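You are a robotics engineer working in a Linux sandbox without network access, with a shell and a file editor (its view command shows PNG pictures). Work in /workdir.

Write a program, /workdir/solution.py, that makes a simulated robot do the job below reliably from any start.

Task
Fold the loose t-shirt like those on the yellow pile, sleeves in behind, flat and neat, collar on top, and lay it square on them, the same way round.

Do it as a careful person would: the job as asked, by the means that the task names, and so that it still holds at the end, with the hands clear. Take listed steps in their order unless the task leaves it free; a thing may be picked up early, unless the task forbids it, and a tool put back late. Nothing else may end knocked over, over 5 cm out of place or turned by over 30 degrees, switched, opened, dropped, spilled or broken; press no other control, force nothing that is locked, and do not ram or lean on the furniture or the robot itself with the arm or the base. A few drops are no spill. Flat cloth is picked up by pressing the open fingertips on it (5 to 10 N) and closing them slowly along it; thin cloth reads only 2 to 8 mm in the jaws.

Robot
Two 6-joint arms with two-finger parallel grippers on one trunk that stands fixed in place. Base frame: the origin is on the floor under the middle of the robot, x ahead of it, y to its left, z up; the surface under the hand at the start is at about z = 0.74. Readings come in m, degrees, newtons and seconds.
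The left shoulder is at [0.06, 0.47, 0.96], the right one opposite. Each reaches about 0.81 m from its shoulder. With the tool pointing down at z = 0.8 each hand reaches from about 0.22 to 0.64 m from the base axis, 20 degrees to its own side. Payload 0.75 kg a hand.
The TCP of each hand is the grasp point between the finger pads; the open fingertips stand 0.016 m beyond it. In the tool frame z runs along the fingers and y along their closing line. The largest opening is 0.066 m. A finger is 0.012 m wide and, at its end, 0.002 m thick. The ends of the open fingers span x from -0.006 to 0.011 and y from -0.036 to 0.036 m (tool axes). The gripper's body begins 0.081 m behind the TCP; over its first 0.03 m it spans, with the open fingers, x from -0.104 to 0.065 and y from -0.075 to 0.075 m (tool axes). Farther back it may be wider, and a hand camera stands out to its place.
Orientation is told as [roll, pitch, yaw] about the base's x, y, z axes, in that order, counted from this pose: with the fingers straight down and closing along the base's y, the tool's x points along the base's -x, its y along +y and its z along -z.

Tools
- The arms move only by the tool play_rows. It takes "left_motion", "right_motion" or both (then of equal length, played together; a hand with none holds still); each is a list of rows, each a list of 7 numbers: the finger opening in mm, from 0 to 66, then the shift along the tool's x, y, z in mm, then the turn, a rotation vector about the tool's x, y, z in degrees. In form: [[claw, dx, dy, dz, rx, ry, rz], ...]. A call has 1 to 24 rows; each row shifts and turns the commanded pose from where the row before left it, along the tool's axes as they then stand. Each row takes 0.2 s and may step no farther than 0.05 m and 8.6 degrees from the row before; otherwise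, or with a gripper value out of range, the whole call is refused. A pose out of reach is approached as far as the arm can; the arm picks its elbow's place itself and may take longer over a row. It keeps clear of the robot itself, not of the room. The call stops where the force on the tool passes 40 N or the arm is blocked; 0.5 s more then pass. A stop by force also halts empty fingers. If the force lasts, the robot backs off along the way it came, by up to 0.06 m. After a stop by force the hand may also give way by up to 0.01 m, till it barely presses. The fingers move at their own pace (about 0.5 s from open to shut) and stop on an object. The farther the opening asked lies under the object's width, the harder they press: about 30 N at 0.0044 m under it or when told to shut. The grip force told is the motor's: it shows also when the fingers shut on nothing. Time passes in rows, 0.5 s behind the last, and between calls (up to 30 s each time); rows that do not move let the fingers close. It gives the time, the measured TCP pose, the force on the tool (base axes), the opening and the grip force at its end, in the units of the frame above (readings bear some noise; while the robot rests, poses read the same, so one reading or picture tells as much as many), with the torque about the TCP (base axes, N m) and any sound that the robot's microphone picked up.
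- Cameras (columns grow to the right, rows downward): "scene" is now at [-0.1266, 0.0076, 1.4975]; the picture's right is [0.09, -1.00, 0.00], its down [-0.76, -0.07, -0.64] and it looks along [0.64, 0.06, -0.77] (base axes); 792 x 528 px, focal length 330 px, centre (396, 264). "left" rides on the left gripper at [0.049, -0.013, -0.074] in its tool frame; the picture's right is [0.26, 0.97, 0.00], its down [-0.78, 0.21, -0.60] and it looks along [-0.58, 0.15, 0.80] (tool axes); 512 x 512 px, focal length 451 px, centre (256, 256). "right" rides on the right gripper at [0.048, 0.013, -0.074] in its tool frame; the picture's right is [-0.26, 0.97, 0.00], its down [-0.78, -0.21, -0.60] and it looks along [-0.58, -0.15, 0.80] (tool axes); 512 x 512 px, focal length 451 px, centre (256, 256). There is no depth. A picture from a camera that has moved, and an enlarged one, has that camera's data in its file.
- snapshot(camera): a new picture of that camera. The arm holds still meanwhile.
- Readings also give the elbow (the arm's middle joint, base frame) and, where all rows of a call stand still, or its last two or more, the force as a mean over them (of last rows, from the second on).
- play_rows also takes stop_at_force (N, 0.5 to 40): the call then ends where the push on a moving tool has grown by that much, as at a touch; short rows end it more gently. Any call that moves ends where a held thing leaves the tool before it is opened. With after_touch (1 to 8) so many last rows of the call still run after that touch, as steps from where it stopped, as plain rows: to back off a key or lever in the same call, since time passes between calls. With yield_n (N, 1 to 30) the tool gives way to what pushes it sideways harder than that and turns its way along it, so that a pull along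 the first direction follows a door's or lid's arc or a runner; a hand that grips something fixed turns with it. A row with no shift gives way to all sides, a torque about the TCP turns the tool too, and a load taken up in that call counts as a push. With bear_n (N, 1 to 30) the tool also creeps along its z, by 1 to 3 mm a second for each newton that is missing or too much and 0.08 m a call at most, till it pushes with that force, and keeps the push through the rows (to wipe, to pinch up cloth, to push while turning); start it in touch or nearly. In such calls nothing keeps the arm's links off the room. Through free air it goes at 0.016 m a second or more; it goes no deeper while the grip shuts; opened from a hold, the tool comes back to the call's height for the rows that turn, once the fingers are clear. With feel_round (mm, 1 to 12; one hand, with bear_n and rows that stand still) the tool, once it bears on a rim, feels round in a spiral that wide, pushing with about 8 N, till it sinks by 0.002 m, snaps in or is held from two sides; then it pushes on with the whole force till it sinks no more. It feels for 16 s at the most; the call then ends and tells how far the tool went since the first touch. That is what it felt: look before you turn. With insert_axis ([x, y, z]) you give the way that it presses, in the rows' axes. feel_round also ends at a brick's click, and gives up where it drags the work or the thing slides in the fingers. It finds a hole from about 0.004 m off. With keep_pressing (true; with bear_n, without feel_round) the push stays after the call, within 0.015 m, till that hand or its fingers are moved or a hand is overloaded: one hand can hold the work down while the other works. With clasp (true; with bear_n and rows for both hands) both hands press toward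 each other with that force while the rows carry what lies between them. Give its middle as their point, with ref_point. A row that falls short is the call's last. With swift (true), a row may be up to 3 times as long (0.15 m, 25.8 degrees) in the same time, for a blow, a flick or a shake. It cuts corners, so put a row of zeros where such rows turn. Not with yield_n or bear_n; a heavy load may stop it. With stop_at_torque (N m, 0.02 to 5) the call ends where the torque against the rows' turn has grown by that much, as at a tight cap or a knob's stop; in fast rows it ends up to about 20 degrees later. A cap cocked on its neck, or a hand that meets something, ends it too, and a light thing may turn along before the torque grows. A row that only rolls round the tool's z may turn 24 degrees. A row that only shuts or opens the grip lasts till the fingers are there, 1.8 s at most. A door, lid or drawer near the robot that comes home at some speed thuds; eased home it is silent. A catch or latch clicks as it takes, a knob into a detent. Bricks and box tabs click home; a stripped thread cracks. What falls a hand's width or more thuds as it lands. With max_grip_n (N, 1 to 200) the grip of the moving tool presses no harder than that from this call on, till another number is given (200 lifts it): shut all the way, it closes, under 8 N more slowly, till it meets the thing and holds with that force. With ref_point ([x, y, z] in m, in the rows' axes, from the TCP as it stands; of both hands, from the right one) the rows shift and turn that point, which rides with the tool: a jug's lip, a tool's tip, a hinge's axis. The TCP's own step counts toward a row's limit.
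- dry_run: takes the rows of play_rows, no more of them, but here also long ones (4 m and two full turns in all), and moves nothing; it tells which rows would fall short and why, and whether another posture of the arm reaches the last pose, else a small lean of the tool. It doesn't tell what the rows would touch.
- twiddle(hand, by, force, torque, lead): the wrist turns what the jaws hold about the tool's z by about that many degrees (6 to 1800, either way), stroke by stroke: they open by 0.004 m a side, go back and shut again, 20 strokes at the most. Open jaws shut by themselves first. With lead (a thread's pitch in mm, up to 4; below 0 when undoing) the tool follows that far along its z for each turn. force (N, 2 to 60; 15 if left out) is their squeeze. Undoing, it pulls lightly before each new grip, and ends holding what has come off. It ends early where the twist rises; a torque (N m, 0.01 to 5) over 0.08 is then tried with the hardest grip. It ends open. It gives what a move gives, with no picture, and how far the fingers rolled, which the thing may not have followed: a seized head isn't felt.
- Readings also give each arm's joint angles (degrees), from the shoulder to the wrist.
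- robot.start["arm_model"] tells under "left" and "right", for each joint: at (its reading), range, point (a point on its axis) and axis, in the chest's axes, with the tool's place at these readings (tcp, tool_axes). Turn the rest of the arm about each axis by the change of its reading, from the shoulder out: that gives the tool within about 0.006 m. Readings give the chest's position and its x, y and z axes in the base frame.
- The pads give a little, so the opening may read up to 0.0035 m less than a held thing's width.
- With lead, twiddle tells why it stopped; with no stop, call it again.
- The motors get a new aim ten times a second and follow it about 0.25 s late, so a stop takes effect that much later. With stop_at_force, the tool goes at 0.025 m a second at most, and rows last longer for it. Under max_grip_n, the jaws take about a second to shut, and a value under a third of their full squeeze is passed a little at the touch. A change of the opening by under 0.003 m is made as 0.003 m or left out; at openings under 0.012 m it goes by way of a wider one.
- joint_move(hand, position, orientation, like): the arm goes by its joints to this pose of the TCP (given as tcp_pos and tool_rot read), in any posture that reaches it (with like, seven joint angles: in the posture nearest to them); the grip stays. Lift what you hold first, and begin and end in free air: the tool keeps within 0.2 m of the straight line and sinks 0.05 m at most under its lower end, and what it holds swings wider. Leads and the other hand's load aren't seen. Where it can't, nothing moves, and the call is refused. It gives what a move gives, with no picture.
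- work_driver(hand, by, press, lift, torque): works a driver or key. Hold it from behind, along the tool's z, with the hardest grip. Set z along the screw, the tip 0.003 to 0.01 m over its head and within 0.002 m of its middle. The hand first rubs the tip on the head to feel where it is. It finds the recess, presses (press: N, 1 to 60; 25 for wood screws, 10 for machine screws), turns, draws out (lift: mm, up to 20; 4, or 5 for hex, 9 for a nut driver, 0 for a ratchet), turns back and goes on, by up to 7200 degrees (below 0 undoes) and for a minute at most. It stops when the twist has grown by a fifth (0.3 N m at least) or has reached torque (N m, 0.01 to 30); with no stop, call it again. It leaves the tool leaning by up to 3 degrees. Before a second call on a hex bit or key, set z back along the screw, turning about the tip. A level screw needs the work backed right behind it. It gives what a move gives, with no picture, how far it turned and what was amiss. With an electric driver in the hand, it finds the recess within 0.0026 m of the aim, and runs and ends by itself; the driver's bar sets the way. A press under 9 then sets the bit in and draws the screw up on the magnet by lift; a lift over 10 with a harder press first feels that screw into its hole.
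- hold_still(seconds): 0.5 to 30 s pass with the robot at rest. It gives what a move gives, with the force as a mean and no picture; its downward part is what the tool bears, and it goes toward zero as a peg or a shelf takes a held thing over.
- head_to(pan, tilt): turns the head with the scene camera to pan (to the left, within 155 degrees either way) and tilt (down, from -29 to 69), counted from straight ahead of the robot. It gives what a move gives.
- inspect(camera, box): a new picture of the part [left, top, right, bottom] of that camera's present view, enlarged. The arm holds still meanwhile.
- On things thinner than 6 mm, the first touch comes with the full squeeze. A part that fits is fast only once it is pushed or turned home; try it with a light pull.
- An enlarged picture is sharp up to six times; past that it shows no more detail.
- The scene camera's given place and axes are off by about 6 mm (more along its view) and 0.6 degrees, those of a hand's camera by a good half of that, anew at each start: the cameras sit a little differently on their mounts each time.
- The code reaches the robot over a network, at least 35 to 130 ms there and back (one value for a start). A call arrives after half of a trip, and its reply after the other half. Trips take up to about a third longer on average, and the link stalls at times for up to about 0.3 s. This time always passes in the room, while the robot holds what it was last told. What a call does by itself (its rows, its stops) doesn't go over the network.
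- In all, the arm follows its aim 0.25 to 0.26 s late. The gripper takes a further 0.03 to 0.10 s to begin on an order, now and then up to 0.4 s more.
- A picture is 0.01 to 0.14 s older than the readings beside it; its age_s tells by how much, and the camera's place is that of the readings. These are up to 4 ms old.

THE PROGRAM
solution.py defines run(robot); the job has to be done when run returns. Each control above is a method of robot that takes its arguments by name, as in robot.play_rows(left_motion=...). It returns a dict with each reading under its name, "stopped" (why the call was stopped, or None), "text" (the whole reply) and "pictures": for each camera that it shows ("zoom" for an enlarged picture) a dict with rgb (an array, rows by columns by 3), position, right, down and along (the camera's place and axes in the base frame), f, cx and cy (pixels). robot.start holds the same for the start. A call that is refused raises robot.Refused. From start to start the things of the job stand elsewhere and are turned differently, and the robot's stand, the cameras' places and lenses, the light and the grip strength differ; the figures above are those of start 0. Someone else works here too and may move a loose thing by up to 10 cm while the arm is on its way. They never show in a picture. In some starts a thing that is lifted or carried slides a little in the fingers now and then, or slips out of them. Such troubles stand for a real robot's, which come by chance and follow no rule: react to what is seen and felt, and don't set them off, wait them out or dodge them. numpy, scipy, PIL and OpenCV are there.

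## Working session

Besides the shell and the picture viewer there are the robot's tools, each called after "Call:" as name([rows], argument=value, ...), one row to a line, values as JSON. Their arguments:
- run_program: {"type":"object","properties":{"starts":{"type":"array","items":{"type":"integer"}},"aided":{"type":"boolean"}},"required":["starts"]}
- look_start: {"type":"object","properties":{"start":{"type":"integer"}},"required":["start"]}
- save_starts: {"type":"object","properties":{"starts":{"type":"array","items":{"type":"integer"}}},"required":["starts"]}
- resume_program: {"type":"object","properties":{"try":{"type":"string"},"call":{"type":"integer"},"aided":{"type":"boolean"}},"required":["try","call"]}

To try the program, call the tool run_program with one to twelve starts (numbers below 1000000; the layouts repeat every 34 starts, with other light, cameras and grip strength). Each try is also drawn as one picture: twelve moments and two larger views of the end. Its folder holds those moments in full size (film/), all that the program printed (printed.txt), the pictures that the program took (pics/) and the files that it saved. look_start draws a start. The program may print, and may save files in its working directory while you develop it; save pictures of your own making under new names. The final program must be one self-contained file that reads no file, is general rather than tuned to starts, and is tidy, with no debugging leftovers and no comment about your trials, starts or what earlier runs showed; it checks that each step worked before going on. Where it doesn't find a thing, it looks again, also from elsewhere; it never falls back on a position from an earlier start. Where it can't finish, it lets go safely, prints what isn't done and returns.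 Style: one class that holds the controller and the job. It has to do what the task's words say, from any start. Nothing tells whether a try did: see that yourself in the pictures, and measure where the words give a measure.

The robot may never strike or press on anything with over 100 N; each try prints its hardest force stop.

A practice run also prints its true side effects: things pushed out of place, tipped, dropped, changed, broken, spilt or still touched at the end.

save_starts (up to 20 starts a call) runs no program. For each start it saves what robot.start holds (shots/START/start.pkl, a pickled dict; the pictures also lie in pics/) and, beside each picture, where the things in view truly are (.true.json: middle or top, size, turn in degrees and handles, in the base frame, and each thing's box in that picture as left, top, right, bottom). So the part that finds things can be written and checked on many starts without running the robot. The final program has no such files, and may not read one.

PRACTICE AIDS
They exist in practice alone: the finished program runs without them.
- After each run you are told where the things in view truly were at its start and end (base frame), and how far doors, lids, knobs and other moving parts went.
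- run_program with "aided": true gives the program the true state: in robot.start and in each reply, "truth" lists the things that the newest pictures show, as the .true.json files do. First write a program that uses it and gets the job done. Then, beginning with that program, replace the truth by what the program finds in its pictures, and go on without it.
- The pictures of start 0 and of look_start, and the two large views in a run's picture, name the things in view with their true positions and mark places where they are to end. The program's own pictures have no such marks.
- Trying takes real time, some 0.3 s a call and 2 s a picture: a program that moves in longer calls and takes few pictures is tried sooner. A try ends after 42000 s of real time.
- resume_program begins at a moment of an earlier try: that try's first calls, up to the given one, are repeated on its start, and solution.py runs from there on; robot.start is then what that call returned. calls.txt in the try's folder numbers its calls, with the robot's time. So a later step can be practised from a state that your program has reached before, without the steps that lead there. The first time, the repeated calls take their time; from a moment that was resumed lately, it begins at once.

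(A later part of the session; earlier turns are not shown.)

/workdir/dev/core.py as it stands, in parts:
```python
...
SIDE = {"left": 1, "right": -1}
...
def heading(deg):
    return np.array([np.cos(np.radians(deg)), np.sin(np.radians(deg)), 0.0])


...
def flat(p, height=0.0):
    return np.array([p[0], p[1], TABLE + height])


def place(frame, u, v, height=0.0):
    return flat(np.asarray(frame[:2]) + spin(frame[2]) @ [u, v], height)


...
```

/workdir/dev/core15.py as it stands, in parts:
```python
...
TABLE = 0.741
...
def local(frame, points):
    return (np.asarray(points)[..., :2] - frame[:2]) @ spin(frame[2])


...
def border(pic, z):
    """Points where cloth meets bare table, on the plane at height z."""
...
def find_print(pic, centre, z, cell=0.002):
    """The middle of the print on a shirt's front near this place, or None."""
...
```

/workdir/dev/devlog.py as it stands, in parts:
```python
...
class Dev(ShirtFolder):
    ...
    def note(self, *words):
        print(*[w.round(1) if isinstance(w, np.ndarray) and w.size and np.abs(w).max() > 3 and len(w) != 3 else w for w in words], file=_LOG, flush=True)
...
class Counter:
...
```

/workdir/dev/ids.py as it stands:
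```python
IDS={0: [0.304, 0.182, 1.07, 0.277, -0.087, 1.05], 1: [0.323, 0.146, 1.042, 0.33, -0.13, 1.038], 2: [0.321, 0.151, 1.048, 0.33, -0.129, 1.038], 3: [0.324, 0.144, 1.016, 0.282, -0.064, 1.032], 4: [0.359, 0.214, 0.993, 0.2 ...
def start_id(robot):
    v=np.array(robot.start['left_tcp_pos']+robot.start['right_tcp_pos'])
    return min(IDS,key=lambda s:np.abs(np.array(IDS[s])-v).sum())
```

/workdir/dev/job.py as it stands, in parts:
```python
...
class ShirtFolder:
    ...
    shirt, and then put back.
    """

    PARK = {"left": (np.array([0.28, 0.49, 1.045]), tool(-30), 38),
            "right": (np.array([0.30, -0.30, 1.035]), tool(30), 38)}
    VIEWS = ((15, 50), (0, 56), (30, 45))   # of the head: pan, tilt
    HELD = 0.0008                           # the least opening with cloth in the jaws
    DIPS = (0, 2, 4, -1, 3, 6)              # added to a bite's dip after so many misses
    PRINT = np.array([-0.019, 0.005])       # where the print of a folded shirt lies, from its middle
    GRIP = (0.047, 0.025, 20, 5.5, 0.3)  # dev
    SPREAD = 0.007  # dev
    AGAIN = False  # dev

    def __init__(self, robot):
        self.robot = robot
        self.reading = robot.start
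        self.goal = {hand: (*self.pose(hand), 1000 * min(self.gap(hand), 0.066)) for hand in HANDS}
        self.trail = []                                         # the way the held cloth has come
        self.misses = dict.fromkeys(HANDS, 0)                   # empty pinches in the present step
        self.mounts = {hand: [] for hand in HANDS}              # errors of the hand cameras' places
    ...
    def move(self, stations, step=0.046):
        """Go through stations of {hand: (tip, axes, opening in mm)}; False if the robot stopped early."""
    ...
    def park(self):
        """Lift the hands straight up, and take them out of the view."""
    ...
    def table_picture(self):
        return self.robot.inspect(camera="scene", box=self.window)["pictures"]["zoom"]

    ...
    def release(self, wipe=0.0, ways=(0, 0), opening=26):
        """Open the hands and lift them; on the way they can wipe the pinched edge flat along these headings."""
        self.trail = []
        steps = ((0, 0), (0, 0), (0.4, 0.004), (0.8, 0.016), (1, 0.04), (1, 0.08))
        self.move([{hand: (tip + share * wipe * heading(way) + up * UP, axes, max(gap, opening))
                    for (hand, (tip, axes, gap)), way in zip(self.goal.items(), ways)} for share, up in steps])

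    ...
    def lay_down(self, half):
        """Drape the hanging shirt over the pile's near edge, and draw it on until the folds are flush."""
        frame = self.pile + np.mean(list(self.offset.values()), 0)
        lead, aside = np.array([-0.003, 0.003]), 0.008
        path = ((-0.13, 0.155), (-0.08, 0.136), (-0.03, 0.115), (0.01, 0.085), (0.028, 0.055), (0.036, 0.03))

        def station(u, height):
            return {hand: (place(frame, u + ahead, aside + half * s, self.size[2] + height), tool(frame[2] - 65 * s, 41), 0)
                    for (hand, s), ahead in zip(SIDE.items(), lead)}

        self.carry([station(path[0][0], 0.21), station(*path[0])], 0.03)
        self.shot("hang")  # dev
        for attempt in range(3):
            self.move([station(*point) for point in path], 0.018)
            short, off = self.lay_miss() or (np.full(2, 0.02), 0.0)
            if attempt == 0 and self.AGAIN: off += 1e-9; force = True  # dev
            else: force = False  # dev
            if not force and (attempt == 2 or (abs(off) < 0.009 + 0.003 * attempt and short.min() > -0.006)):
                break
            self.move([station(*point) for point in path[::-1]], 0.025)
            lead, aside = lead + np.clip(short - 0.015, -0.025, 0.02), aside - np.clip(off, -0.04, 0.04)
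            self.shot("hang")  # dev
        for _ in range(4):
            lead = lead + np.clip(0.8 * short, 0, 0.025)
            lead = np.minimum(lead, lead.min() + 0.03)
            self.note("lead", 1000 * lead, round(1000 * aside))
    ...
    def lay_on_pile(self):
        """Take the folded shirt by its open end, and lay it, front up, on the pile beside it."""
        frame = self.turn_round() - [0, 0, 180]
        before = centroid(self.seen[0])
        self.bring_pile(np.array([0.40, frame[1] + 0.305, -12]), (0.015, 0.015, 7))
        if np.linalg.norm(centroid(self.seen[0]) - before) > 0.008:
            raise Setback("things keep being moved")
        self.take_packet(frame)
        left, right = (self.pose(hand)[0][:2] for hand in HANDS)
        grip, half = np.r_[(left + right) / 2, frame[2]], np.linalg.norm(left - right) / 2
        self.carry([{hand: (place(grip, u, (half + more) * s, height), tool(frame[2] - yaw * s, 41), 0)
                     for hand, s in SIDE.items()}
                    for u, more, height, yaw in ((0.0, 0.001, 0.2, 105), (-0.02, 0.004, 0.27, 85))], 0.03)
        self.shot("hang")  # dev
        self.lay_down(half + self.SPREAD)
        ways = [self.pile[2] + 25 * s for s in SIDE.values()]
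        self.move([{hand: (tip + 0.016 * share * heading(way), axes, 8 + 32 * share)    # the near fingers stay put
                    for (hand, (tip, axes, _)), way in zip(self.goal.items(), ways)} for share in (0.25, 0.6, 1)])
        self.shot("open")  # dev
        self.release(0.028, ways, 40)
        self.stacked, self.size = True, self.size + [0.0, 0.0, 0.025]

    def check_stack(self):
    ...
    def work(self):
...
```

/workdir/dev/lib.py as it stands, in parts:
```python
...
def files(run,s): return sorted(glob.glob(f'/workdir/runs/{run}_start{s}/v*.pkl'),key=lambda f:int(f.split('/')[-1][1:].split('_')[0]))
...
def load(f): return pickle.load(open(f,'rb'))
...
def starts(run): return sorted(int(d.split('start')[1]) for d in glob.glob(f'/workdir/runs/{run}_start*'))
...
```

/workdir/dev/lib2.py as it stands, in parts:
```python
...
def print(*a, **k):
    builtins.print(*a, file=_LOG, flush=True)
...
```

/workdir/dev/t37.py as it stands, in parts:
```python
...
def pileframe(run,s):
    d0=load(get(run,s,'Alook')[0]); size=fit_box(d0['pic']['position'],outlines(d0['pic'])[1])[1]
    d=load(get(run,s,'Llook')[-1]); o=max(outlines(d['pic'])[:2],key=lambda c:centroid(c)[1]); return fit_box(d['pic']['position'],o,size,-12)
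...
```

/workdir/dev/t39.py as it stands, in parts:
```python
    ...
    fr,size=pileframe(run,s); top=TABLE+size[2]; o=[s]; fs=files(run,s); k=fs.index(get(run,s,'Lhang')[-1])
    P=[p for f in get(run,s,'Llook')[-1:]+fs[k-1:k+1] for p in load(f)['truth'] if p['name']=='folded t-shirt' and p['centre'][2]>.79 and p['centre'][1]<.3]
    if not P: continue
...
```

View /workdir/view/a.png

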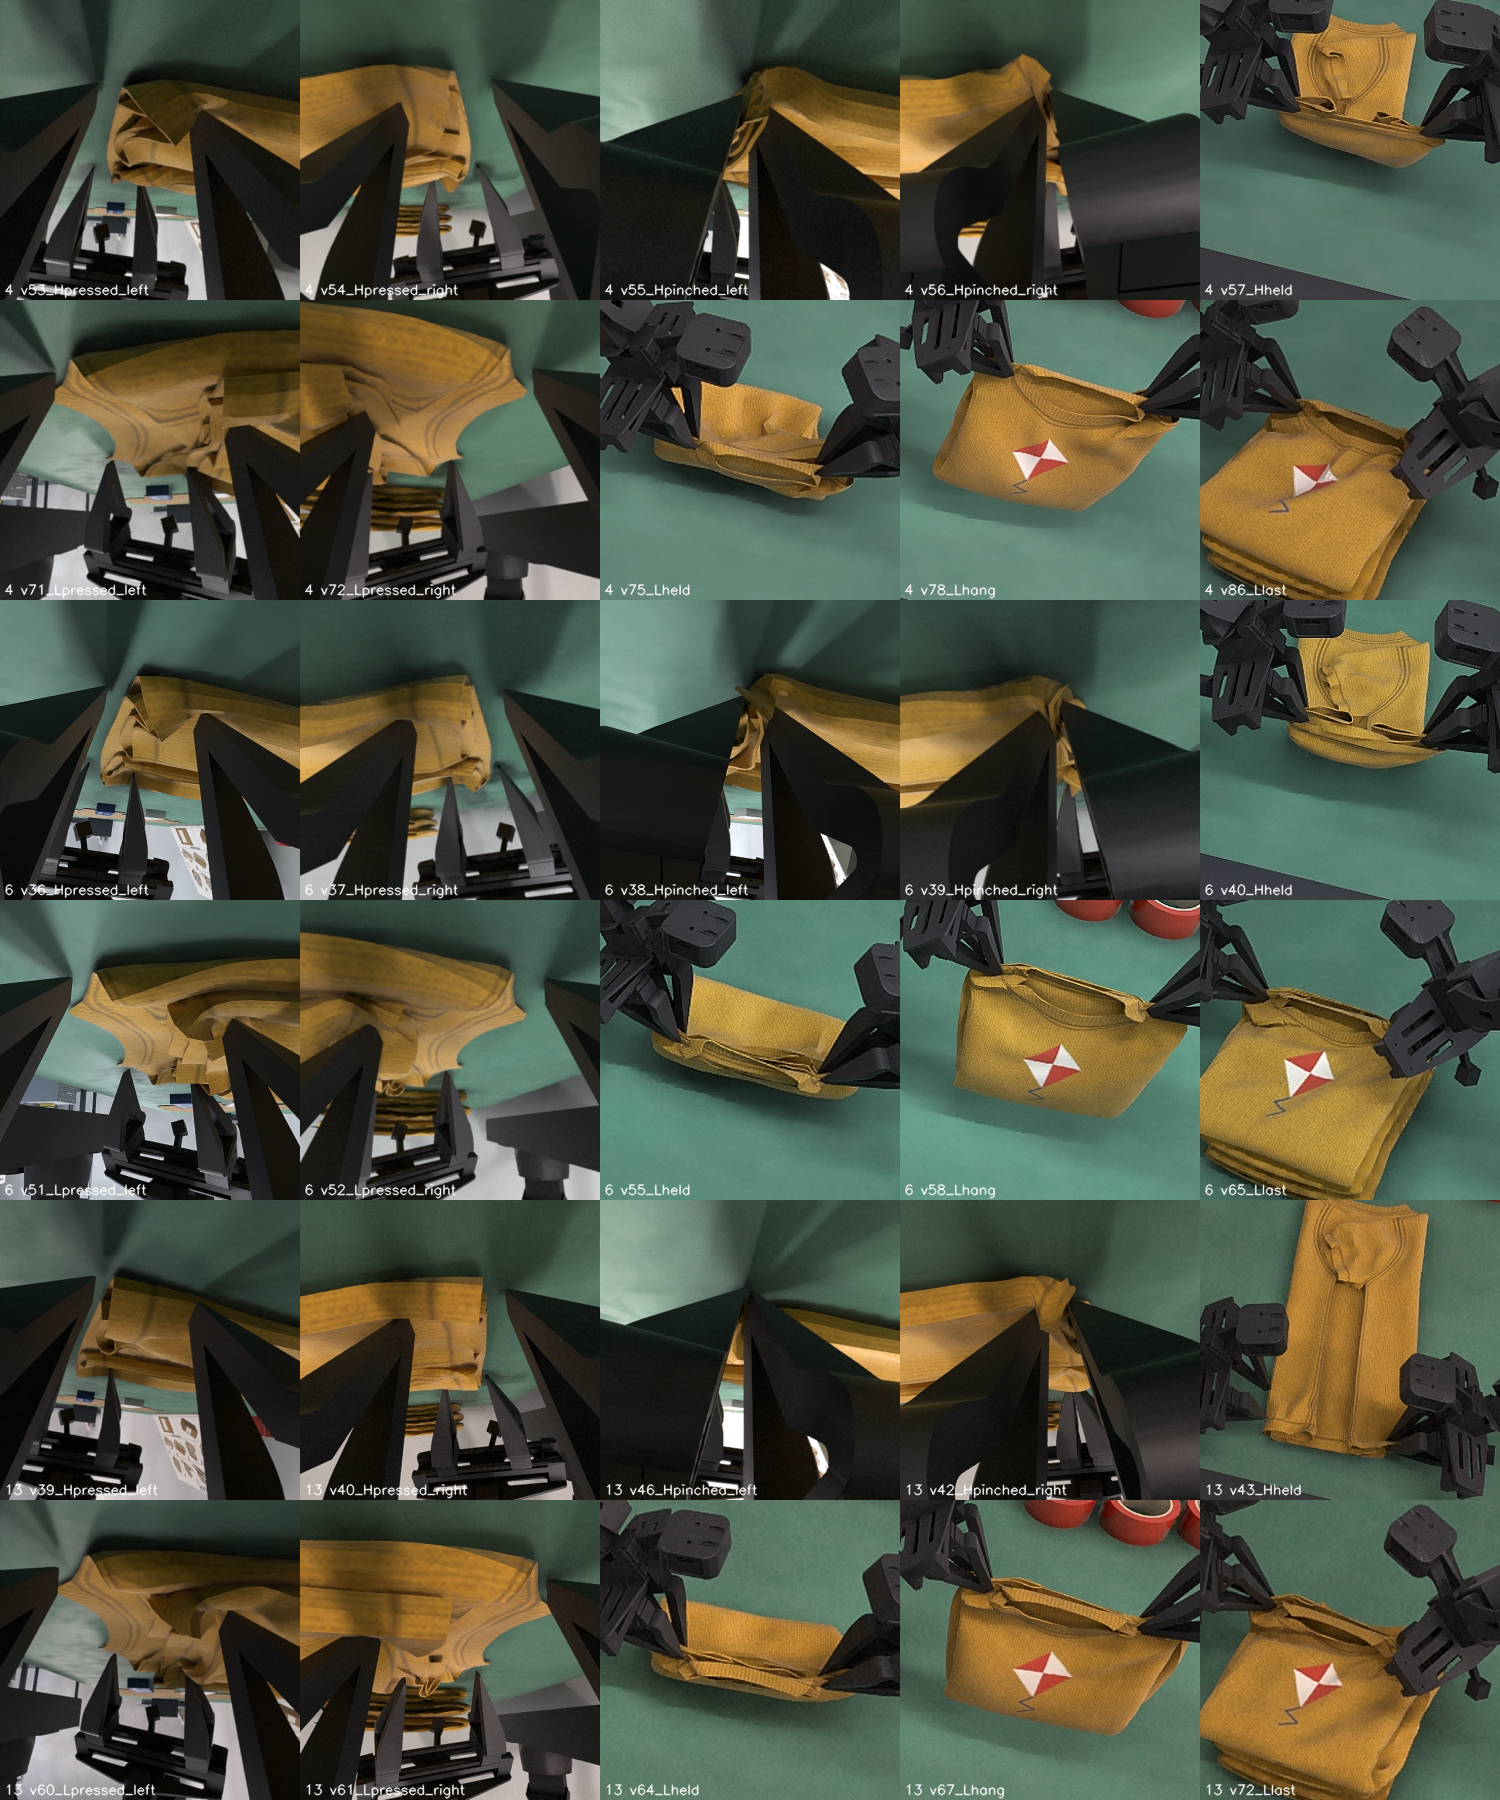

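```bash
cd /workdir/dev; cat > t42.py <<'E'
from t37 import *
R=[]
for run in sys.argv[1:]:
  for s in starts(run):
    if not get(run,s,'Llast'): continue
    fr,size=pileframe(run,s); top=TABLE+size[2]; fs=files(run,s); k=fs.index(get(run,s,'Lhang')[0])
    P=[p for f in get(run,s,'Llook')[-1:]+fs[k:k+2] for p in load(f)['truth'] if p['name']=='folded t-shirt' and p['centre'][2]>.79 and p['centre'][1]<.3]
    if not P: continue
    tf=np.r_[P[0]['centre'][:2],(P[0]['yaw']+45)%90-45]
    d=load(get(run,s,'Llast')[0]); m=local(fr,find_print(d['pic'],fr,top+.03))
    u,v=local(fr,border(d['pic'],top+.02)).T; k=(abs(u+.06)<.03)&(v>.06)&(v<.14)
    t=[t for t in load(get(run,s,'Clook')[0])['truth'] if 'loose' in t['name']][0]; C=local(tf,np.array(t['corners'])); C=C[np.argsort(C[:,0])]
    R.append(1000*np.r_[m[1],np.median(v[k]) if k.sum() else np.nan,C[:2,1].mean(),C[2:,1].mean(),local(tf,np.array(t['centre']))[1]]); print(run,s,k.sum(),R[-1])
R=np.array(R); np.set_printoptions(precision=1)
for n,x in (('print',R[:,0]),('left',R[:,1]),('both',R[:,:2].mean(1))):
    E=np.c_[R[:,2:]-x[:,None],R[:,2:4].mean(1)-x]; print(n,np.nanmean(E,0),np.nanstd(E,0))
E
python3 t42.py 015 016 | sed 's/\. / /g; s/  */ /g'
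```

```text
015 0 44 [ 0 81 -2 -8 -4.]
015 1 44 [ 12 90 16 -15 -1.]
015 2 44 [ -1 91 4 -15 -3.]
015 3 41 [ 23 112 36 -13 13.]
015 5 48 [ 8 93 8 -4 2.]
015 8 51 [ 13 94 22 -18 2.]
015 9 41 [ 12 100 15 -10 4.]
015 12 43 [ 14 101 22 -18 7.]
015 14 41 [13 90 11 -9 0.]
015 16 46 [-20 69 -22 -20 -21.]
015 19 39 [ -3 85 -6 -23 -7.]
016 0 38 [13 99 11 -2 8.]
016 3 43 [ 5 98 14 -3 3.]
016 4 44 [ 3 96 12 -13 -3.]
016 6 44 [ 5 98 10 9 9.]
016 7 42 [12 94 6 -5 4.]
016 8 41 [ 11 103 18 22 18.]
016 9 40 [ -4 81 -14 8 -6.]
016 10 47 [ 6 87 -1 4 1.]
016 13 44 [ 6 95 4 -2 1.]
016 15 43 [ 11 103 20 11 14.]
016 16 47 [ 7 93 5 10 10.]
016 19 46 [ 2 97 8 2 7.]
print [ 2.1 -11.2 -3.9 -4.6] [ 6 13.3 5.6 6.3]
left [-85.1 -98.4 -91 -91.8] [ 5.7 12.3 4.1 5 ]
both [-41.5 -54.8 -47.5 -48.2] [ 5.3 12.5 4.2 5.1]
```

```bash
cd /workdir/dev; cp job.py job16.py; python3 - <<'E'
s=open('job.py').read()
s=s.replace("PRINT = np.array([-0.019, 0.005])","PRINT = np.array([-0.017, 0.001])")
s=s.replace("lead, aside = np.array([-0.003, 0.003]), 0.008","lead, aside = np.array([0.0, 0.011]), 0.006")
s=s.replace('''            if attempt == 0 and self.AGAIN: off += 1e-9; force = True  # dev
            else: force = False  # dev
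            if not force and (attempt == 2 or (abs(off) < 0.009 + 0.003 * attempt and short.min() > -0.006)):''','''            if attempt == 2 or (abs(off) < 0.006 + 0.003 * attempt and short.min() > -0.005):''')
s=s.replace("    GRIP = (0.047, 0.025, 20, 5.5, 0.3)  # dev\n    SPREAD = 0.007  # dev\n    AGAIN = False  # dev","    GRIP = (0.046, 0.024, 22, 6, 0.6)  # dev")
s=s.replace("half + self.SPREAD","half + 0.007")
s=s.replace('''        ways = [self.pile[2] + 25 * s for s in SIDE.values()]
        self.move([{hand: (tip + 0.016 * share * heading(way), axes, 8 + 32 * share)    # the near fingers stay put
                    for (hand, (tip, axes, _)), way in zip(self.goal.items(), ways)} for share in (0.25, 0.6, 1)])
        self.shot("open")  # dev
        self.release(0.028, ways, 40)
        self.stacked, self.size = True, self.size + [0.0, 0.0, 0.025]
''','''        held, ways = self.goal, [self.pile[2] + 25 * s for s in SIDE.values()]
        self.move([{hand: (tip + 0.016 * share * heading(way), axes, 8 + 32 * share)    # the near fingers stay put
                    for (hand, (tip, axes, _)), way in zip(held.items(), ways)} for share in (0.25, 0.6, 1)])
        self.release(0.028, ways, 40)
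        self.stacked, self.size = True, self.size + [0.0, 0.0, 0.025]
        self.smooth(held)

    def smooth(self, held, height=0.018):
        """Stroke lightly from the chest over the places that the hands have held, to lay the shoulders flat."""
        frame = 0, 0, self.pile[2]
        stroke = ((-0.08, 0, 0.07), (-0.075, 0, 0.018), (-0.055, 0, 0), (0.05, 0.012, 0), (0.065, 0.016, 0.02), (0.065, 0.016, 0.06))
        self.move([{hand: (tip + place(frame, u, v * SIDE[hand], height + up - 0.03 - TABLE), axes, 20)
                    for hand, (tip, axes, _) in held.items()} for u, v, up in stroke], 0.02)
''')
open('job.py','w').write(s)
E
cat > e16.py <<'E'
class Dev2(Dev):
    def view(self):
        self.stage='S'; self.park(); self.table_picture('look')
    def smooth(self, held):
        self.view()
        for kind, h in self.PLAN:
            self.note('STROKE', kind, h)
            if kind == 's': super().smooth(held, h)
            else:
                frame = 0, 0, self.pile[2]
                self.move([{hand: (tip + place(frame, u, -0.025 * SIDE[hand], up - 0.03 - TABLE), axes, 30) for hand, (tip, axes, _) in held.items()}
                           for u, up in ((-0.135, 0.09), (-0.135, 0.04), (-0.135, h), (-0.135, h), (-0.135, 0.09))], 0.02)
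            self.view()
def run(robot):
    sid = start_id(robot); job = Dev2(Counter(robot))
    k = [1,2,4,5,8,11,12,14,17,18,19,13].index(sid)
    h = (0.022, 0.016, 0.010)[k % 3]
    job.PLAN = [('s', h), ('s', h - 0.006)] + [('p', 0.008)] * (k % 2)
    job.note('start', sid, job.PLAN)
    try: job.work()
    except Exception: job.note(traceback.format_exc())
E
cat core.py job.py devlog.py ids.py e16.py > ../solution.py; python3 fake3.py 4 2 2>&1 | uniq | grep -v "table\|platform 5\|platform 6\|push" | tail -40; grep -A2 -n "STROKE" /tmp/fk/log.txt | cut -c1-200
```

```text
  platform 13 0.176 {'left': array([0.251, 0.126, 0.777]), 'right': array([ 0.361, -0.194,  0.777])}
  platform 15 0.173 {'left': array([0.249, 0.13 , 0.751]), 'right': array([ 0.357, -0.198,  0.751])}
  platform 18 0.173 {'left': array([0.249, 0.13 , 0.744]), 'right': array([ 0.357, -0.198,  0.743])}
  platform 21 0.185 {'left': array([0.472, 0.149, 0.791]), 'right': array([ 0.463, -0.188,  0.781])}
  drawn [  0.401   0.185 -14.986]
Not done: the shirt is not folded and on its pile, as it has not come to lie square there.
4 time 221.1 calls 150 [ 0.498  0.452 22.054]

  drawn [  0.399   0.189 -11.09 ]
Not done: the shirt is not folded and on its pile, as it has not come to lie square there.
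2 time 232.0 calls 154 [ 0.502  0.452 22.784]

174:STROKE s 0.016
175-  #123 n=24 l:[0.391 0.283 0.872] e=[0 0 0] F=[0 0 1] g=20.0 r:[0.37  0.114 0.872] e=[0 0 0] F=[1 1 1] g=20.0 
176-  #124 n=15 l:[0.535 0.272 0.88 ] e=[0 0 0] F=[0 0 1] g=20.0 r:[0.507 0.071 0.88 ] e=[0 0 0] F=[1 1 1] g=20.0 
--
180:STROKE s 0.01
181-  #127 n=24 l:[0.391 0.283 0.866] e=[0 0 0] F=[0 0 1] g=20.0 r:[0.37  0.114 0.866] e=[0 0 0] F=[1 1 1] g=20.0 
182-  #128 n=15 l:[0.535 0.272 0.874] e=[0 0 0] F=[0 0 1] g=20.0 r:[0.507 0.071 0.874] e=[0 0 0] F=[1 1 1] g=20.0 
--
186:STROKE p 0.008
187-  #131 n=24 l:[0.331 0.269 0.894] e=[0 0 0] F=[0 0 1] g=30.0 r:[0.319 0.15  0.894] e=[0 0 0] F=[1 1 1] g=30.0 
188-  #132 n=11 l:[0.331 0.269 0.894] e=[0 0 0] F=[0 0 1] g=30.0 r:[0.319 0.15  0.894] e=[0 0 0] F=[1 1 1] g=30.0 
```

Call:
run_program(starts=[1,2,4,5,8,11,12,14,17,18,19,13], aided=true)

```text
start 1: the program ran to its end; ended at 268 s after 168 calls; force stops 0; side effects: none; picture: runs/017_start1/film.png
truly, at the start (base frame, m): loose t-shirt middle [0.479, 0.049, 0.742], its own corners (two of the hem, then the upper outer ends) [[0.263, -0.138, 0.742], [0.234, 0.194, 0.742], [0.572, 0.31, 0.743], [0.616, -0.193, 0.743]], the middle of its top edge [0.681, 0.066, 0.742], 100% lying open; folded t-shirt middle [0.481, 0.433, 0.792], turned -86.0 degrees; folded t-shirt middle [0.487, 0.43, 0.771], turned -85.0 degrees; watch strap box middle [0.328, -0.442, 0.748], turned -86.0 degrees; earphone box middle [0.428, -0.442, 0.748], turned -95.0 degrees; folded t-shirt middle [0.493, 0.434, 0.75], turned -88.0 degrees
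truly, at the end (base frame, m): loose t-shirt middle [0.47, 0.437, 0.814], its own corners (two of the hem, then the upper outer ends) [[0.556, 0.469, 0.812], [0.558, 0.418, 0.812], [0.491, 0.478, 0.816], [0.495, 0.398, 0.811]], the middle of its top edge [0.578, 0.444, 0.804], 27% lying open; folded t-shirt middle [0.48, 0.44, 0.792], turned -83.0 degrees; watch strap box middle [0.328, -0.442, 0.748], turned -86.0 degrees; folded t-shirt middle [0.486, 0.44, 0.771], turned -82.0 degrees; earphone box middle [0.428, -0.442, 0.748], turned -95.0 degrees; folded t-shirt middle [0.491, 0.441, 0.75], turned -84.0 degrees; kraft mailer left inner wall middle [0.343, -0.587, 0.741], turned to 0.0 degrees (shut 90.0, open 0.0)
truly, parts that move: kraft mailer left inner wall turns from 90 (shut) to 0 (open) degrees: 0 at the start, 0 to 0 on the way, 0 at the end; kraft mailer left wall top turns from 90 (shut) to 0 (open) degrees: 0 at the start, 0 to 0 on the way, 0 at the end

start 2: the program ran to its end; ended at 287 s after 176 calls; force stops 0; side effects: none; picture: runs/017_start2/film.png
truly, at the start (base frame, m): loose t-shirt middle [0.479, 0.049, 0.742], its own corners (two of the hem, then the upper outer ends) [[0.263, -0.138, 0.742], [0.234, 0.194, 0.742], [0.572, 0.31, 0.743], [0.616, -0.193, 0.743]], the middle of its top edge [0.681, 0.066, 0.742], 100% lying open; folded t-shirt middle [0.478, 0.44, 0.792], turned -89.0 degrees; folded t-shirt middle [0.485, 0.434, 0.771], turned -88.0 degrees; watch strap box middle [0.328, -0.442, 0.748], turned -86.0 degrees; earphone box middle [0.428, -0.442, 0.748], turned -95.0 degrees; folded t-shirt middle [0.487, 0.438, 0.75], turned -91.0 degrees
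truly, at the end (base frame, m): loose t-shirt middle [0.477, 0.443, 0.813], its own corners (two of the hem, then the upper outer ends) [[0.568, 0.458, 0.812], [0.566, 0.406, 0.812], [0.515, 0.484, 0.815], [0.505, 0.395, 0.811]], the middle of its top edge [0.586, 0.442, 0.804], 27% lying open; folded t-shirt middle [0.479, 0.443, 0.792], turned -93.0 degrees; watch strap box middle [0.328, -0.442, 0.748], turned -86.0 degrees; folded t-shirt middle [0.483, 0.434, 0.771], turned -92.0 degrees; earphone box middle [0.428, -0.442, 0.748], turned -95.0 degrees; folded t-shirt middle [0.488, 0.435, 0.75], turned -92.0 degrees; kraft mailer left inner wall middle [0.343, -0.587, 0.741], turned to 0.0 degrees (shut 90.0, open 0.0); kraft mailer left wall top middle [0.343, -0.618, 0.741], turned to 0.0 degrees (shut 90.0, open 0.0)
truly, parts that move: kraft mailer left inner wall turns from 90 (shut) to 0 (open) degrees: 0 at the start, 0 to 0 on the way, 0 at the end; kraft mailer left wall top turns from 90 (shut) to 0 (open) degrees: 0 at the start, 0 to 0 on the way, 0 at the end; kraft mailer left outer wall turns from 90 (shut) to 0 (open) degrees: -0 at the start, -0 to -0 on the way, -0 at the end

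start 4: the program ran to its end; ended at 352 s after 213 calls; force stops 0; side effects: none; picture: runs/017_start4/film.png
truly, at the start (base frame, m): loose t-shirt middle [0.479, 0.049, 0.742], its own corners (two of the hem, then the upper outer ends) [[0.263, -0.138, 0.742], [0.234, 0.194, 0.742], [0.572, 0.31, 0.743], [0.616, -0.193, 0.743]], the middle of its top edge [0.681, 0.066, 0.742], 100% lying open; folded t-shirt middle [0.431, 0.459, 0.792], turned -110.0 degrees; folded t-shirt middle [0.431, 0.45, 0.771], turned -108.0 degrees; folded t-shirt middle [0.438, 0.456, 0.75], turned -111.0 degrees
truly, at the end (base frame, m): loose t-shirt middle [0.469, 0.468, 0.814], its own corners (two of the hem, then the upper outer ends) [[0.532, 0.506, 0.811], [0.547, 0.446, 0.81], [0.512, 0.521, 0.818], [0.488, 0.429, 0.811]], the middle of its top edge [0.568, 0.469, 0.777], 26% lying open; folded t-shirt middle [0.45, 0.483, 0.792], turned -85.0 degrees; folded t-shirt middle [0.456, 0.482, 0.771], turned -84.0 degrees; watch strap box middle [0.328, -0.442, 0.748], turned -86.0 degrees; folded t-shirt middle [0.462, 0.481, 0.75], turned -86.0 degrees; earphone box middle [0.428, -0.442, 0.748], turned -95.0 degrees; kraft mailer left inner wall middle [0.343, -0.587, 0.741], turned to 0.0 degrees (shut 90.0, open 0.0); kraft mailer left wall top middle [0.343, -0.618, 0.741], turned to 0.0 degrees (shut 90.0, open 0.0)
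truly, parts that move: kraft mailer left inner wall turns from 90 (shut) to 0 (open) degrees: 0 at the start, 0 to 0 on the way, 0 at the end; kraft mailer left wall top turns from 90 (shut) to 0 (open) degrees: 0 at the start, 0 to 0 on the way, 0 at the end
Not done: the shirt is not folded and on its pile, as it has not come to lie square there.

start 5: the program ran to its end; ended at 266 s after 173 calls; force stops 0; side effects: none; picture: runs/017_start5/film.png
truly, at the start (base frame, m): loose t-shirt middle [0.479, 0.049, 0.742], its own corners (two of the hem, then the upper outer ends) [[0.263, -0.138, 0.742], [0.234, 0.194, 0.742], [0.572, 0.31, 0.743], [0.616, -0.193, 0.743]], the middle of its top edge [0.681, 0.066, 0.742], 100% lying open; watch strap box middle [0.328, -0.442, 0.748], turned -86.0 degrees; folded t-shirt middle [0.441, 0.445, 0.792], turned -90.0 degrees; earphone box middle [0.428, -0.442, 0.748], turned -95.0 degrees; folded t-shirt middle [0.448, 0.439, 0.771], turned -89.0 degrees
truly, at the end (base frame, m): loose t-shirt middle [0.421, 0.446, 0.816], its own corners (two of the hem, then the upper outer ends) [[0.513, 0.436, 0.812], [0.507, 0.399, 0.813], [0.451, 0.488, 0.816], [0.459, 0.39, 0.812]], the middle of its top edge [0.513, 0.432, 0.815], 25% lying open; folded t-shirt middle [0.438, 0.448, 0.792], turned -94.0 degrees; folded t-shirt middle [0.442, 0.439, 0.771], turned -92.0 degrees; watch strap box middle [0.328, -0.442, 0.748], turned -86.0 degrees; folded t-shirt middle [0.446, 0.436, 0.75], turned -93.0 degrees; earphone box middle [0.428, -0.442, 0.748], turned -95.0 degrees; kraft mailer left inner wall middle [0.343, -0.587, 0.741], turned to 0.0 degrees (shut 90.0, open 0.0)
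truly, parts that move: kraft mailer left inner wall turns from 90 (shut) to 0 (open) degrees: 0 at the start, 0 to 0 on the way, 0 at the end; kraft mailer left wall top turns from 90 (shut) to 0 (open) degrees: 0 at the start, 0 to 0 on the way, 0 at the end; kraft mailer left outer wall turns from 90 (shut) to 0 (open) degrees: -0 at the start, -0 to -0 on the way, -0 at the end

start 8: the program ran to its end; ended at 263 s after 165 calls; force stops 0; side effects: none; picture: runs/017_start8/film.png
truly, at the start (base frame, m): loose t-shirt middle [0.479, 0.049, 0.742], its own corners (two of the hem, then the upper outer ends) [[0.263, -0.137, 0.742], [0.234, 0.194, 0.742], [0.572, 0.31, 0.743], [0.616, -0.193, 0.743]], the middle of its top edge [0.681, 0.066, 0.742], 100% lying open; folded t-shirt middle [0.478, 0.449, 0.792], turned -75.0 degrees; folded t-shirt middle [0.484, 0.445, 0.771], turned -74.0 degrees; folded t-shirt middle [0.488, 0.455, 0.75], turned -77.0 degrees; earphone box middle [0.428, -0.442, 0.748], turned -95.0 degrees; watch strap box middle [0.328, -0.442, 0.748], turned -86.0 degrees
truly, at the end (base frame, m): loose t-shirt middle [0.49, 0.459, 0.815], its own corners (two of the hem, then the upper outer ends) [[0.57, 0.475, 0.812], [0.564, 0.4, 0.815], [0.526, 0.492, 0.827], [0.533, 0.41, 0.812]], the middle of its top edge [0.579, 0.435, 0.804], 25% lying open; folded t-shirt middle [0.477, 0.438, 0.792], turned -75.0 degrees; watch strap box middle [0.328, -0.442, 0.748], turned -86.0 degrees; folded t-shirt middle [0.483, 0.435, 0.771], turned -74.0 degrees; earphone box middle [0.428, -0.442, 0.748], turned -95.0 degrees; folded t-shirt middle [0.487, 0.442, 0.75], turned -76.0 degrees; kraft mailer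 left inner wall middle [0.343, -0.587, 0.741], turned to 0.0 degrees (shut 90.0, open 0.0); kraft mailer left wall top middle [0.343, -0.618, 0.741], turned to 0.0 degrees (shut 90.0, open 0.0)
truly, parts that move: kraft mailer left inner wall turns from 90 (shut) to 0 (open) degrees: 0 at the start, 0 to 0 on the way, 0 at the end; kraft mailer left wall top turns from 90 (shut) to 0 (open) degrees: 0 at the start, 0 to 0 on the way, 0 at the end; kraft mailer left outer wall turns from 90 (shut) to 0 (open) degrees: -0 at the start, -0 to -0 on the way, -0 at the end
Not done: the shirt is not folded and on its pile, as it has not come to lie square there.

start 11: the program ran to its end; ended at 372 s after 216 calls; force stops 1, the hardest at 40 N; side effects: none; picture: runs/017_start11/film.png
truly, at the start (base frame, m): loose t-shirt middle [0.479, 0.049, 0.742], its own corners (two of the hem, then the upper outer ends) [[0.263, -0.137, 0.742], [0.234, 0.194, 0.742], [0.572, 0.31, 0.743], [0.616, -0.193, 0.743]], the middle of its top edge [0.681, 0.066, 0.742], 100% lying open; watch strap box middle [0.328, -0.442, 0.748], turned -86.0 degrees; earphone box middle [0.428, -0.442, 0.748], turned -95.0 degrees
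truly, at the end (base frame, m): loose t-shirt middle [0.492, 0.515, 0.815], its own corners (two of the hem, then the upper outer ends) [[0.563, 0.523, 0.811], [0.558, 0.484, 0.811], [0.539, 0.564, 0.816], [0.517, 0.459, 0.814]], the middle of its top edge [0.597, 0.495, 0.782], 25% lying open; folded t-shirt middle [0.474, 0.503, 0.792], turned -87.0 degrees; watch strap box middle [0.328, -0.442, 0.748], turned -86.0 degrees; folded t-shirt middle [0.477, 0.5, 0.771], turned -87.0 degrees; earphone box middle [0.428, -0.442, 0.748], turned -95.0 degrees; folded t-shirt middle [0.482, 0.504, 0.75], turned -89.0 degrees; kraft mailer left inner wall middle [0.343, -0.587, 0.741], turned to 0.0 degrees (shut 90.0, open 0.0)
truly, parts that move: kraft mailer left inner wall turns from 90 (shut) to 0 (open) degrees: 0 at the start, 0 to 0 on the way, 0 at the end; kraft mailer left wall top turns from 90 (shut) to 0 (open) degrees: 0 at the start, 0 to 0 on the way, 0 at the end
Not done: the shirt is not folded and on its pile, as it has not come to lie square there.

start 12: the program ran to its end; ended at 294 s after 173 calls; force stops 0; side effects: none; picture: runs/017_start12/film.png
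truly, at the start (base frame, m): loose t-shirt middle [0.479, 0.049, 0.742], its own corners (two of the hem, then the upper outer ends) [[0.263, -0.138, 0.742], [0.234, 0.194, 0.742], [0.572, 0.31, 0.743], [0.616, -0.193, 0.743]], the middle of its top edge [0.681, 0.066, 0.742], 100% lying open; watch strap box middle [0.328, -0.442, 0.748], turned -86.0 degrees; earphone box middle [0.428, -0.442, 0.748], turned -95.0 degrees
truly, at the end (base frame, m): loose t-shirt middle [0.491, 0.499, 0.814], its own corners (two of the hem, then the upper outer ends) [[0.581, 0.515, 0.812], [0.588, 0.455, 0.812], [0.522, 0.546, 0.815], [0.524, 0.444, 0.813]], the middle of its top edge [0.599, 0.495, 0.804], 27% lying open; watch strap box middle [0.328, -0.442, 0.748], turned -86.0 degrees; folded t-shirt middle [0.494, 0.505, 0.792], turned -90.0 degrees; folded t-shirt middle [0.5, 0.5, 0.771], turned -89.0 degrees; earphone box middle [0.428, -0.442, 0.748], turned -95.0 degrees; folded t-shirt middle [0.503, 0.5, 0.75], turned -90.0 degrees; kraft mailer left inner wall middle [0.343, -0.587, 0.741], turned to 0.0 degrees (shut 90.0, open 0.0)
truly, parts that move: kraft mailer left inner wall turns from 90 (shut) to 0 (open) degrees: 0 at the start, 0 to 0 on the way, 0 at the end; kraft mailer left wall top turns from 90 (shut) to 0 (open) degrees: 0 at the start, 0 to 0 on the way, 0 at the end; kraft mailer left outer wall turns from 90 (shut) to 0 (open) degrees: -0 at the start, -0 to -0 on the way, -0 at the end

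start 14: the program ran to its end; ended at 308 s after 175 calls; force stops 0; side effects: none; picture: runs/017_start14/film.png
truly, at the start (base frame, m): loose t-shirt middle [0.479, 0.049, 0.742], its own corners (two of the hem, then the upper outer ends) [[0.263, -0.138, 0.742], [0.234, 0.194, 0.742], [0.572, 0.31, 0.743], [0.616, -0.193, 0.743]], the middle of its top edge [0.681, 0.066, 0.742], 100% lying open; folded t-shirt middle [0.424, 0.467, 0.792], turned -88.0 degrees; folded t-shirt middle [0.43, 0.462, 0.771], turned -87.0 degrees; folded t-shirt middle [0.435, 0.466, 0.75], turned -90.0 degrees
truly, at the end (base frame, m): loose t-shirt middle [0.443, 0.471, 0.814], its own corners (two of the hem, then the upper outer ends) [[0.527, 0.482, 0.812], [0.527, 0.446, 0.809], [0.484, 0.53, 0.817], [0.461, 0.419, 0.813]], the middle of its top edge [0.545, 0.476, 0.792], 26% lying open; folded t-shirt middle [0.425, 0.472, 0.792], turned -84.0 degrees; folded t-shirt middle [0.431, 0.472, 0.771], turned -82.0 degrees; watch strap box middle [0.328, -0.442, 0.748], turned -86.0 degrees; folded t-shirt middle [0.437, 0.469, 0.75], turned -82.0 degrees; earphone box middle [0.428, -0.442, 0.748], turned -95.0 degrees; kraft mailer left inner wall middle [0.343, -0.587, 0.741], turned to 0.0 degrees (shut 90.0, open 0.0); kraft mailer left wall top middle [0.343, -0.618, 0.741], turned to 0.0 degrees (shut 90.0, open 0.0)
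truly, parts that move: kraft mailer left inner wall turns from 90 (shut) to 0 (open) degrees: 0 at the start, 0 to 0 on the way, 0 at the end; kraft mailer left wall top turns from 90 (shut) to 0 (open) degrees: 0 at the start, 0 to 0 on the way, 0 at the end; kraft mailer left outer wall turns from 90 (shut) to 0 (open) degrees: -0 at the start, -0 to -0 on the way, -0 at the end
Not done: the shirt is not folded and on its pile, as it has not come to lie square there.

start 17: the program ran to its end; ended at 342 s after 222 calls; force stops 2, the hardest at 51 N; side effects: none; picture: runs/017_start17/film.png
truly, at the start (base frame, m): loose t-shirt middle [0.479, 0.049, 0.742], its own corners (two of the hem, then the upper outer ends) [[0.263, -0.138, 0.742], [0.234, 0.194, 0.742], [0.572, 0.31, 0.743], [0.616, -0.193, 0.743]], the middle of its top edge [0.681, 0.066, 0.742], 100% lying open; folded t-shirt middle [0.386, 0.476, 0.792], turned -89.0 degrees; folded t-shirt middle [0.393, 0.47, 0.771], turned -88.0 degrees; folded t-shirt middle [0.395, 0.475, 0.75], turned -91.0 degrees
truly, at the end (base frame, m): loose t-shirt middle [0.388, 0.494, 0.814], its own corners (two of the hem, then the upper outer ends) [[0.468, 0.523, 0.811], [0.486, 0.455, 0.814], [0.392, 0.531, 0.814], [0.377, 0.472, 0.807]], the middle of its top edge [0.498, 0.502, 0.807], 27% lying open; folded t-shirt middle [0.394, 0.509, 0.792], turned -87.0 degrees; folded t-shirt middle [0.399, 0.503, 0.771], turned -86.0 degrees; folded t-shirt middle [0.402, 0.501, 0.75], turned -87.0 degrees; watch strap box middle [0.328, -0.442, 0.748], turned -86.0 degrees; earphone box middle [0.428, -0.442, 0.748], turned -95.0 degrees; kraft mailer left inner wall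 middle [0.343, -0.587, 0.741], turned to 0.0 degrees (shut 90.0, open 0.0)
truly, parts that move: kraft mailer left inner wall turns from 90 (shut) to 0 (open) degrees: 0 at the start, 0 to 0 on the way, 0 at the end; kraft mailer left wall top turns from 90 (shut) to 0 (open) degrees: 0 at the start, 0 to 0 on the way, 0 at the end; kraft mailer left outer wall turns from 90 (shut) to 0 (open) degrees: -0 at the start, -0 to -0 on the way, -0 at the end

start 18: the program ran to its end; ended at 264 s after 159 calls; force stops 0; side effects: none; picture: runs/017_start18/film.png
truly, at the start (base frame, m): loose t-shirt middle [0.479, 0.049, 0.742], its own corners (two of the hem, then the upper outer ends) [[0.263, -0.137, 0.742], [0.234, 0.194, 0.742], [0.572, 0.31, 0.743], [0.616, -0.193, 0.743]], the middle of its top edge [0.681, 0.066, 0.742], 100% lying open; folded t-shirt middle [0.41, 0.449, 0.792], turned -107.0 degrees; folded t-shirt middle [0.411, 0.438, 0.771], turned -106.0 degrees; folded t-shirt middle [0.417, 0.444, 0.75], turned -108.0 degrees; watch strap box middle [0.328, -0.442, 0.748], turned -86.0 degrees; earphone box middle [0.428, -0.442, 0.748], turned -95.0 degrees
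truly, at the end (base frame, m): loose t-shirt middle [0.403, 0.459, 0.814], its own corners (two of the hem, then the upper outer ends) [[0.506, 0.451, 0.811], [0.483, 0.398, 0.811], [0.427, 0.498, 0.816], [0.423, 0.405, 0.813]], the middle of its top edge [0.492, 0.425, 0.808], 27% lying open; folded t-shirt middle [0.409, 0.457, 0.792], turned -109.0 degrees; folded t-shirt middle [0.409, 0.448, 0.771], turned -108.0 degrees; watch strap box middle [0.328, -0.442, 0.748], turned -86.0 degrees; folded t-shirt middle [0.415, 0.452, 0.75], turned -109.0 degrees; earphone box middle [0.428, -0.442, 0.748], turned -95.0 degrees; kraft mailer left inner wall middle [0.343, -0.587, 0.741], turned to 0.0 degrees (shut 90.0, open 0.0); kraft mailer left wall top middle [0.343, -0.618, 0.741], turned to 0.0 degrees (shut 90.0, open 0.0)
truly, parts that move: kraft mailer left inner wall turns from 90 (shut) to 0 (open) degrees: 0 at the start, 0 to 0 on the way, 0 at the end; kraft mailer left wall top turns from 90 (shut) to 0 (open) degrees: 0 at the start, 0 to 0 on the way, 0 at the end; kraft mailer left outer wall turns from 90 (shut) to 0 (open) degrees: -0 at the start, -0 to -0 on the way, -0 at the end

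start 19: the program ran to its end; ended at 271 s after 175 calls; force stops 0; side effects: none; picture: runs/017_start19/film.png
truly, at the start (base frame, m): loose t-shirt middle [0.479, 0.049, 0.742], its own corners (two of the hem, then the upper outer ends) [[0.263, -0.138, 0.742], [0.234, 0.194, 0.742], [0.572, 0.31, 0.743], [0.616, -0.193, 0.743]], the middle of its top edge [0.681, 0.066, 0.742], 100% lying open; folded t-shirt middle [0.501, 0.451, 0.792], turned -68.0 degrees; folded t-shirt middle [0.507, 0.443, 0.771], turned -67.0 degrees; folded t-shirt middle [0.51, 0.453, 0.75], turned -69.0 degrees; watch strap box middle [0.328, -0.442, 0.748], turned -86.0 degrees; earphone box middle [0.428, -0.442, 0.748], turned -95.0 degrees
truly, at the end (base frame, m): loose t-shirt middle [0.494, 0.466, 0.814], its own corners (two of the hem, then the upper outer ends) [[0.55, 0.543, 0.812], [0.598, 0.437, 0.811], [0.499, 0.506, 0.812], [0.511, 0.429, 0.807]], the middle of its top edge [0.595, 0.52, 0.801], 30% lying open; watch strap box middle [0.328, -0.442, 0.748], turned -86.0 degrees; folded t-shirt middle [0.493, 0.463, 0.792], turned -65.0 degrees; earphone box middle [0.428, -0.442, 0.748], turned -95.0 degrees; folded t-shirt middle [0.499, 0.455, 0.771], turned -64.0 degrees; folded t-shirt middle [0.506, 0.451, 0.75], turned -69.0 degrees; kraft mailer left inner wall middle [0.343, -0.587, 0.741], turned to 0.0 degrees (shut 90.0, open 0.0); kraft mailer left wall top middle [0.343, -0.618, 0.741], turned to 0.0 degrees (shut 90.0, open 0.0)
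truly, parts that move: kraft mailer left inner wall turns from 90 (shut) to 0 (open) degrees: 0 at the start, 0 to 0 on the way, 0 at the end; kraft mailer left wall top turns from 90 (shut) to 0 (open) degrees: 0 at the start, 0 to 0 on the way, 0 at the end
Not done: the shirt is not folded and on its pile, as it has not come to lie square there.

start 13: the program ran to its end; ended at 324 s after 206 calls; force stops 0; side effects: none; picture: runs/017_start13/film.png
truly, at the start (base frame, m): loose t-shirt middle [0.479, 0.049, 0.742], its own corners (two of the hem, then the upper outer ends) [[0.263, -0.138, 0.742], [0.234, 0.194, 0.742], [0.572, 0.31, 0.743], [0.616, -0.193, 0.743]], the middle of its top edge [0.681, 0.066, 0.742], 100% lying open; folded t-shirt middle [0.435, 0.473, 0.792], turned -89.0 degrees; folded t-shirt middle [0.441, 0.468, 0.771], turned -88.0 degrees; folded t-shirt middle [0.444, 0.472, 0.75], turned -91.0 degrees; watch strap box middle [0.328, -0.442, 0.748], turned -86.0 degrees; earphone box middle [0.428, -0.442, 0.748], turned -95.0 degrees
truly, at the end (base frame, m): loose t-shirt middle [0.443, 0.499, 0.817], its own corners (two of the hem, then the upper outer ends) [[0.531, 0.502, 0.805], [0.367, 0.586, 0.752], [0.453, 0.492, 0.831], [0.428, 0.499, 0.803]], the middle of its top edge [0.55, 0.47, 0.807], 26% lying open; folded t-shirt middle [0.451, 0.477, 0.792], turned -82.0 degrees; folded t-shirt middle [0.457, 0.478, 0.771], turned -81.0 degrees; watch strap box middle [0.328, -0.442, 0.748], turned -86.0 degrees; folded t-shirt middle [0.462, 0.478, 0.75], turned -84.0 degrees; earphone box middle [0.428, -0.442, 0.748], turned -95.0 degrees; kraft mailer left inner wall middle [0.343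, -0.587, 0.741], turned to 0.0 degrees (shut 90.0, open 0.0); kraft mailer left wall top middle [0.343, -0.618, 0.741], turned to 0.0 degrees (shut 90.0, open 0.0)
truly, parts that move: kraft mailer left inner wall turns from 90 (shut) to 0 (open) degrees: 0 at the start, 0 to 0 on the way, 0 at the end; kraft mailer left wall top turns from 90 (shut) to 0 (open) degrees: 0 at the start, 0 to 0 on the way, 0 at the end; kraft mailer left outer wall turns from 90 (shut) to 0 (open) degrees: -0 at the start, -0 to -0 on the way, -0 at the end
Not done: the shirt is not folded and on its pile, as it has not come to lie square there.
```

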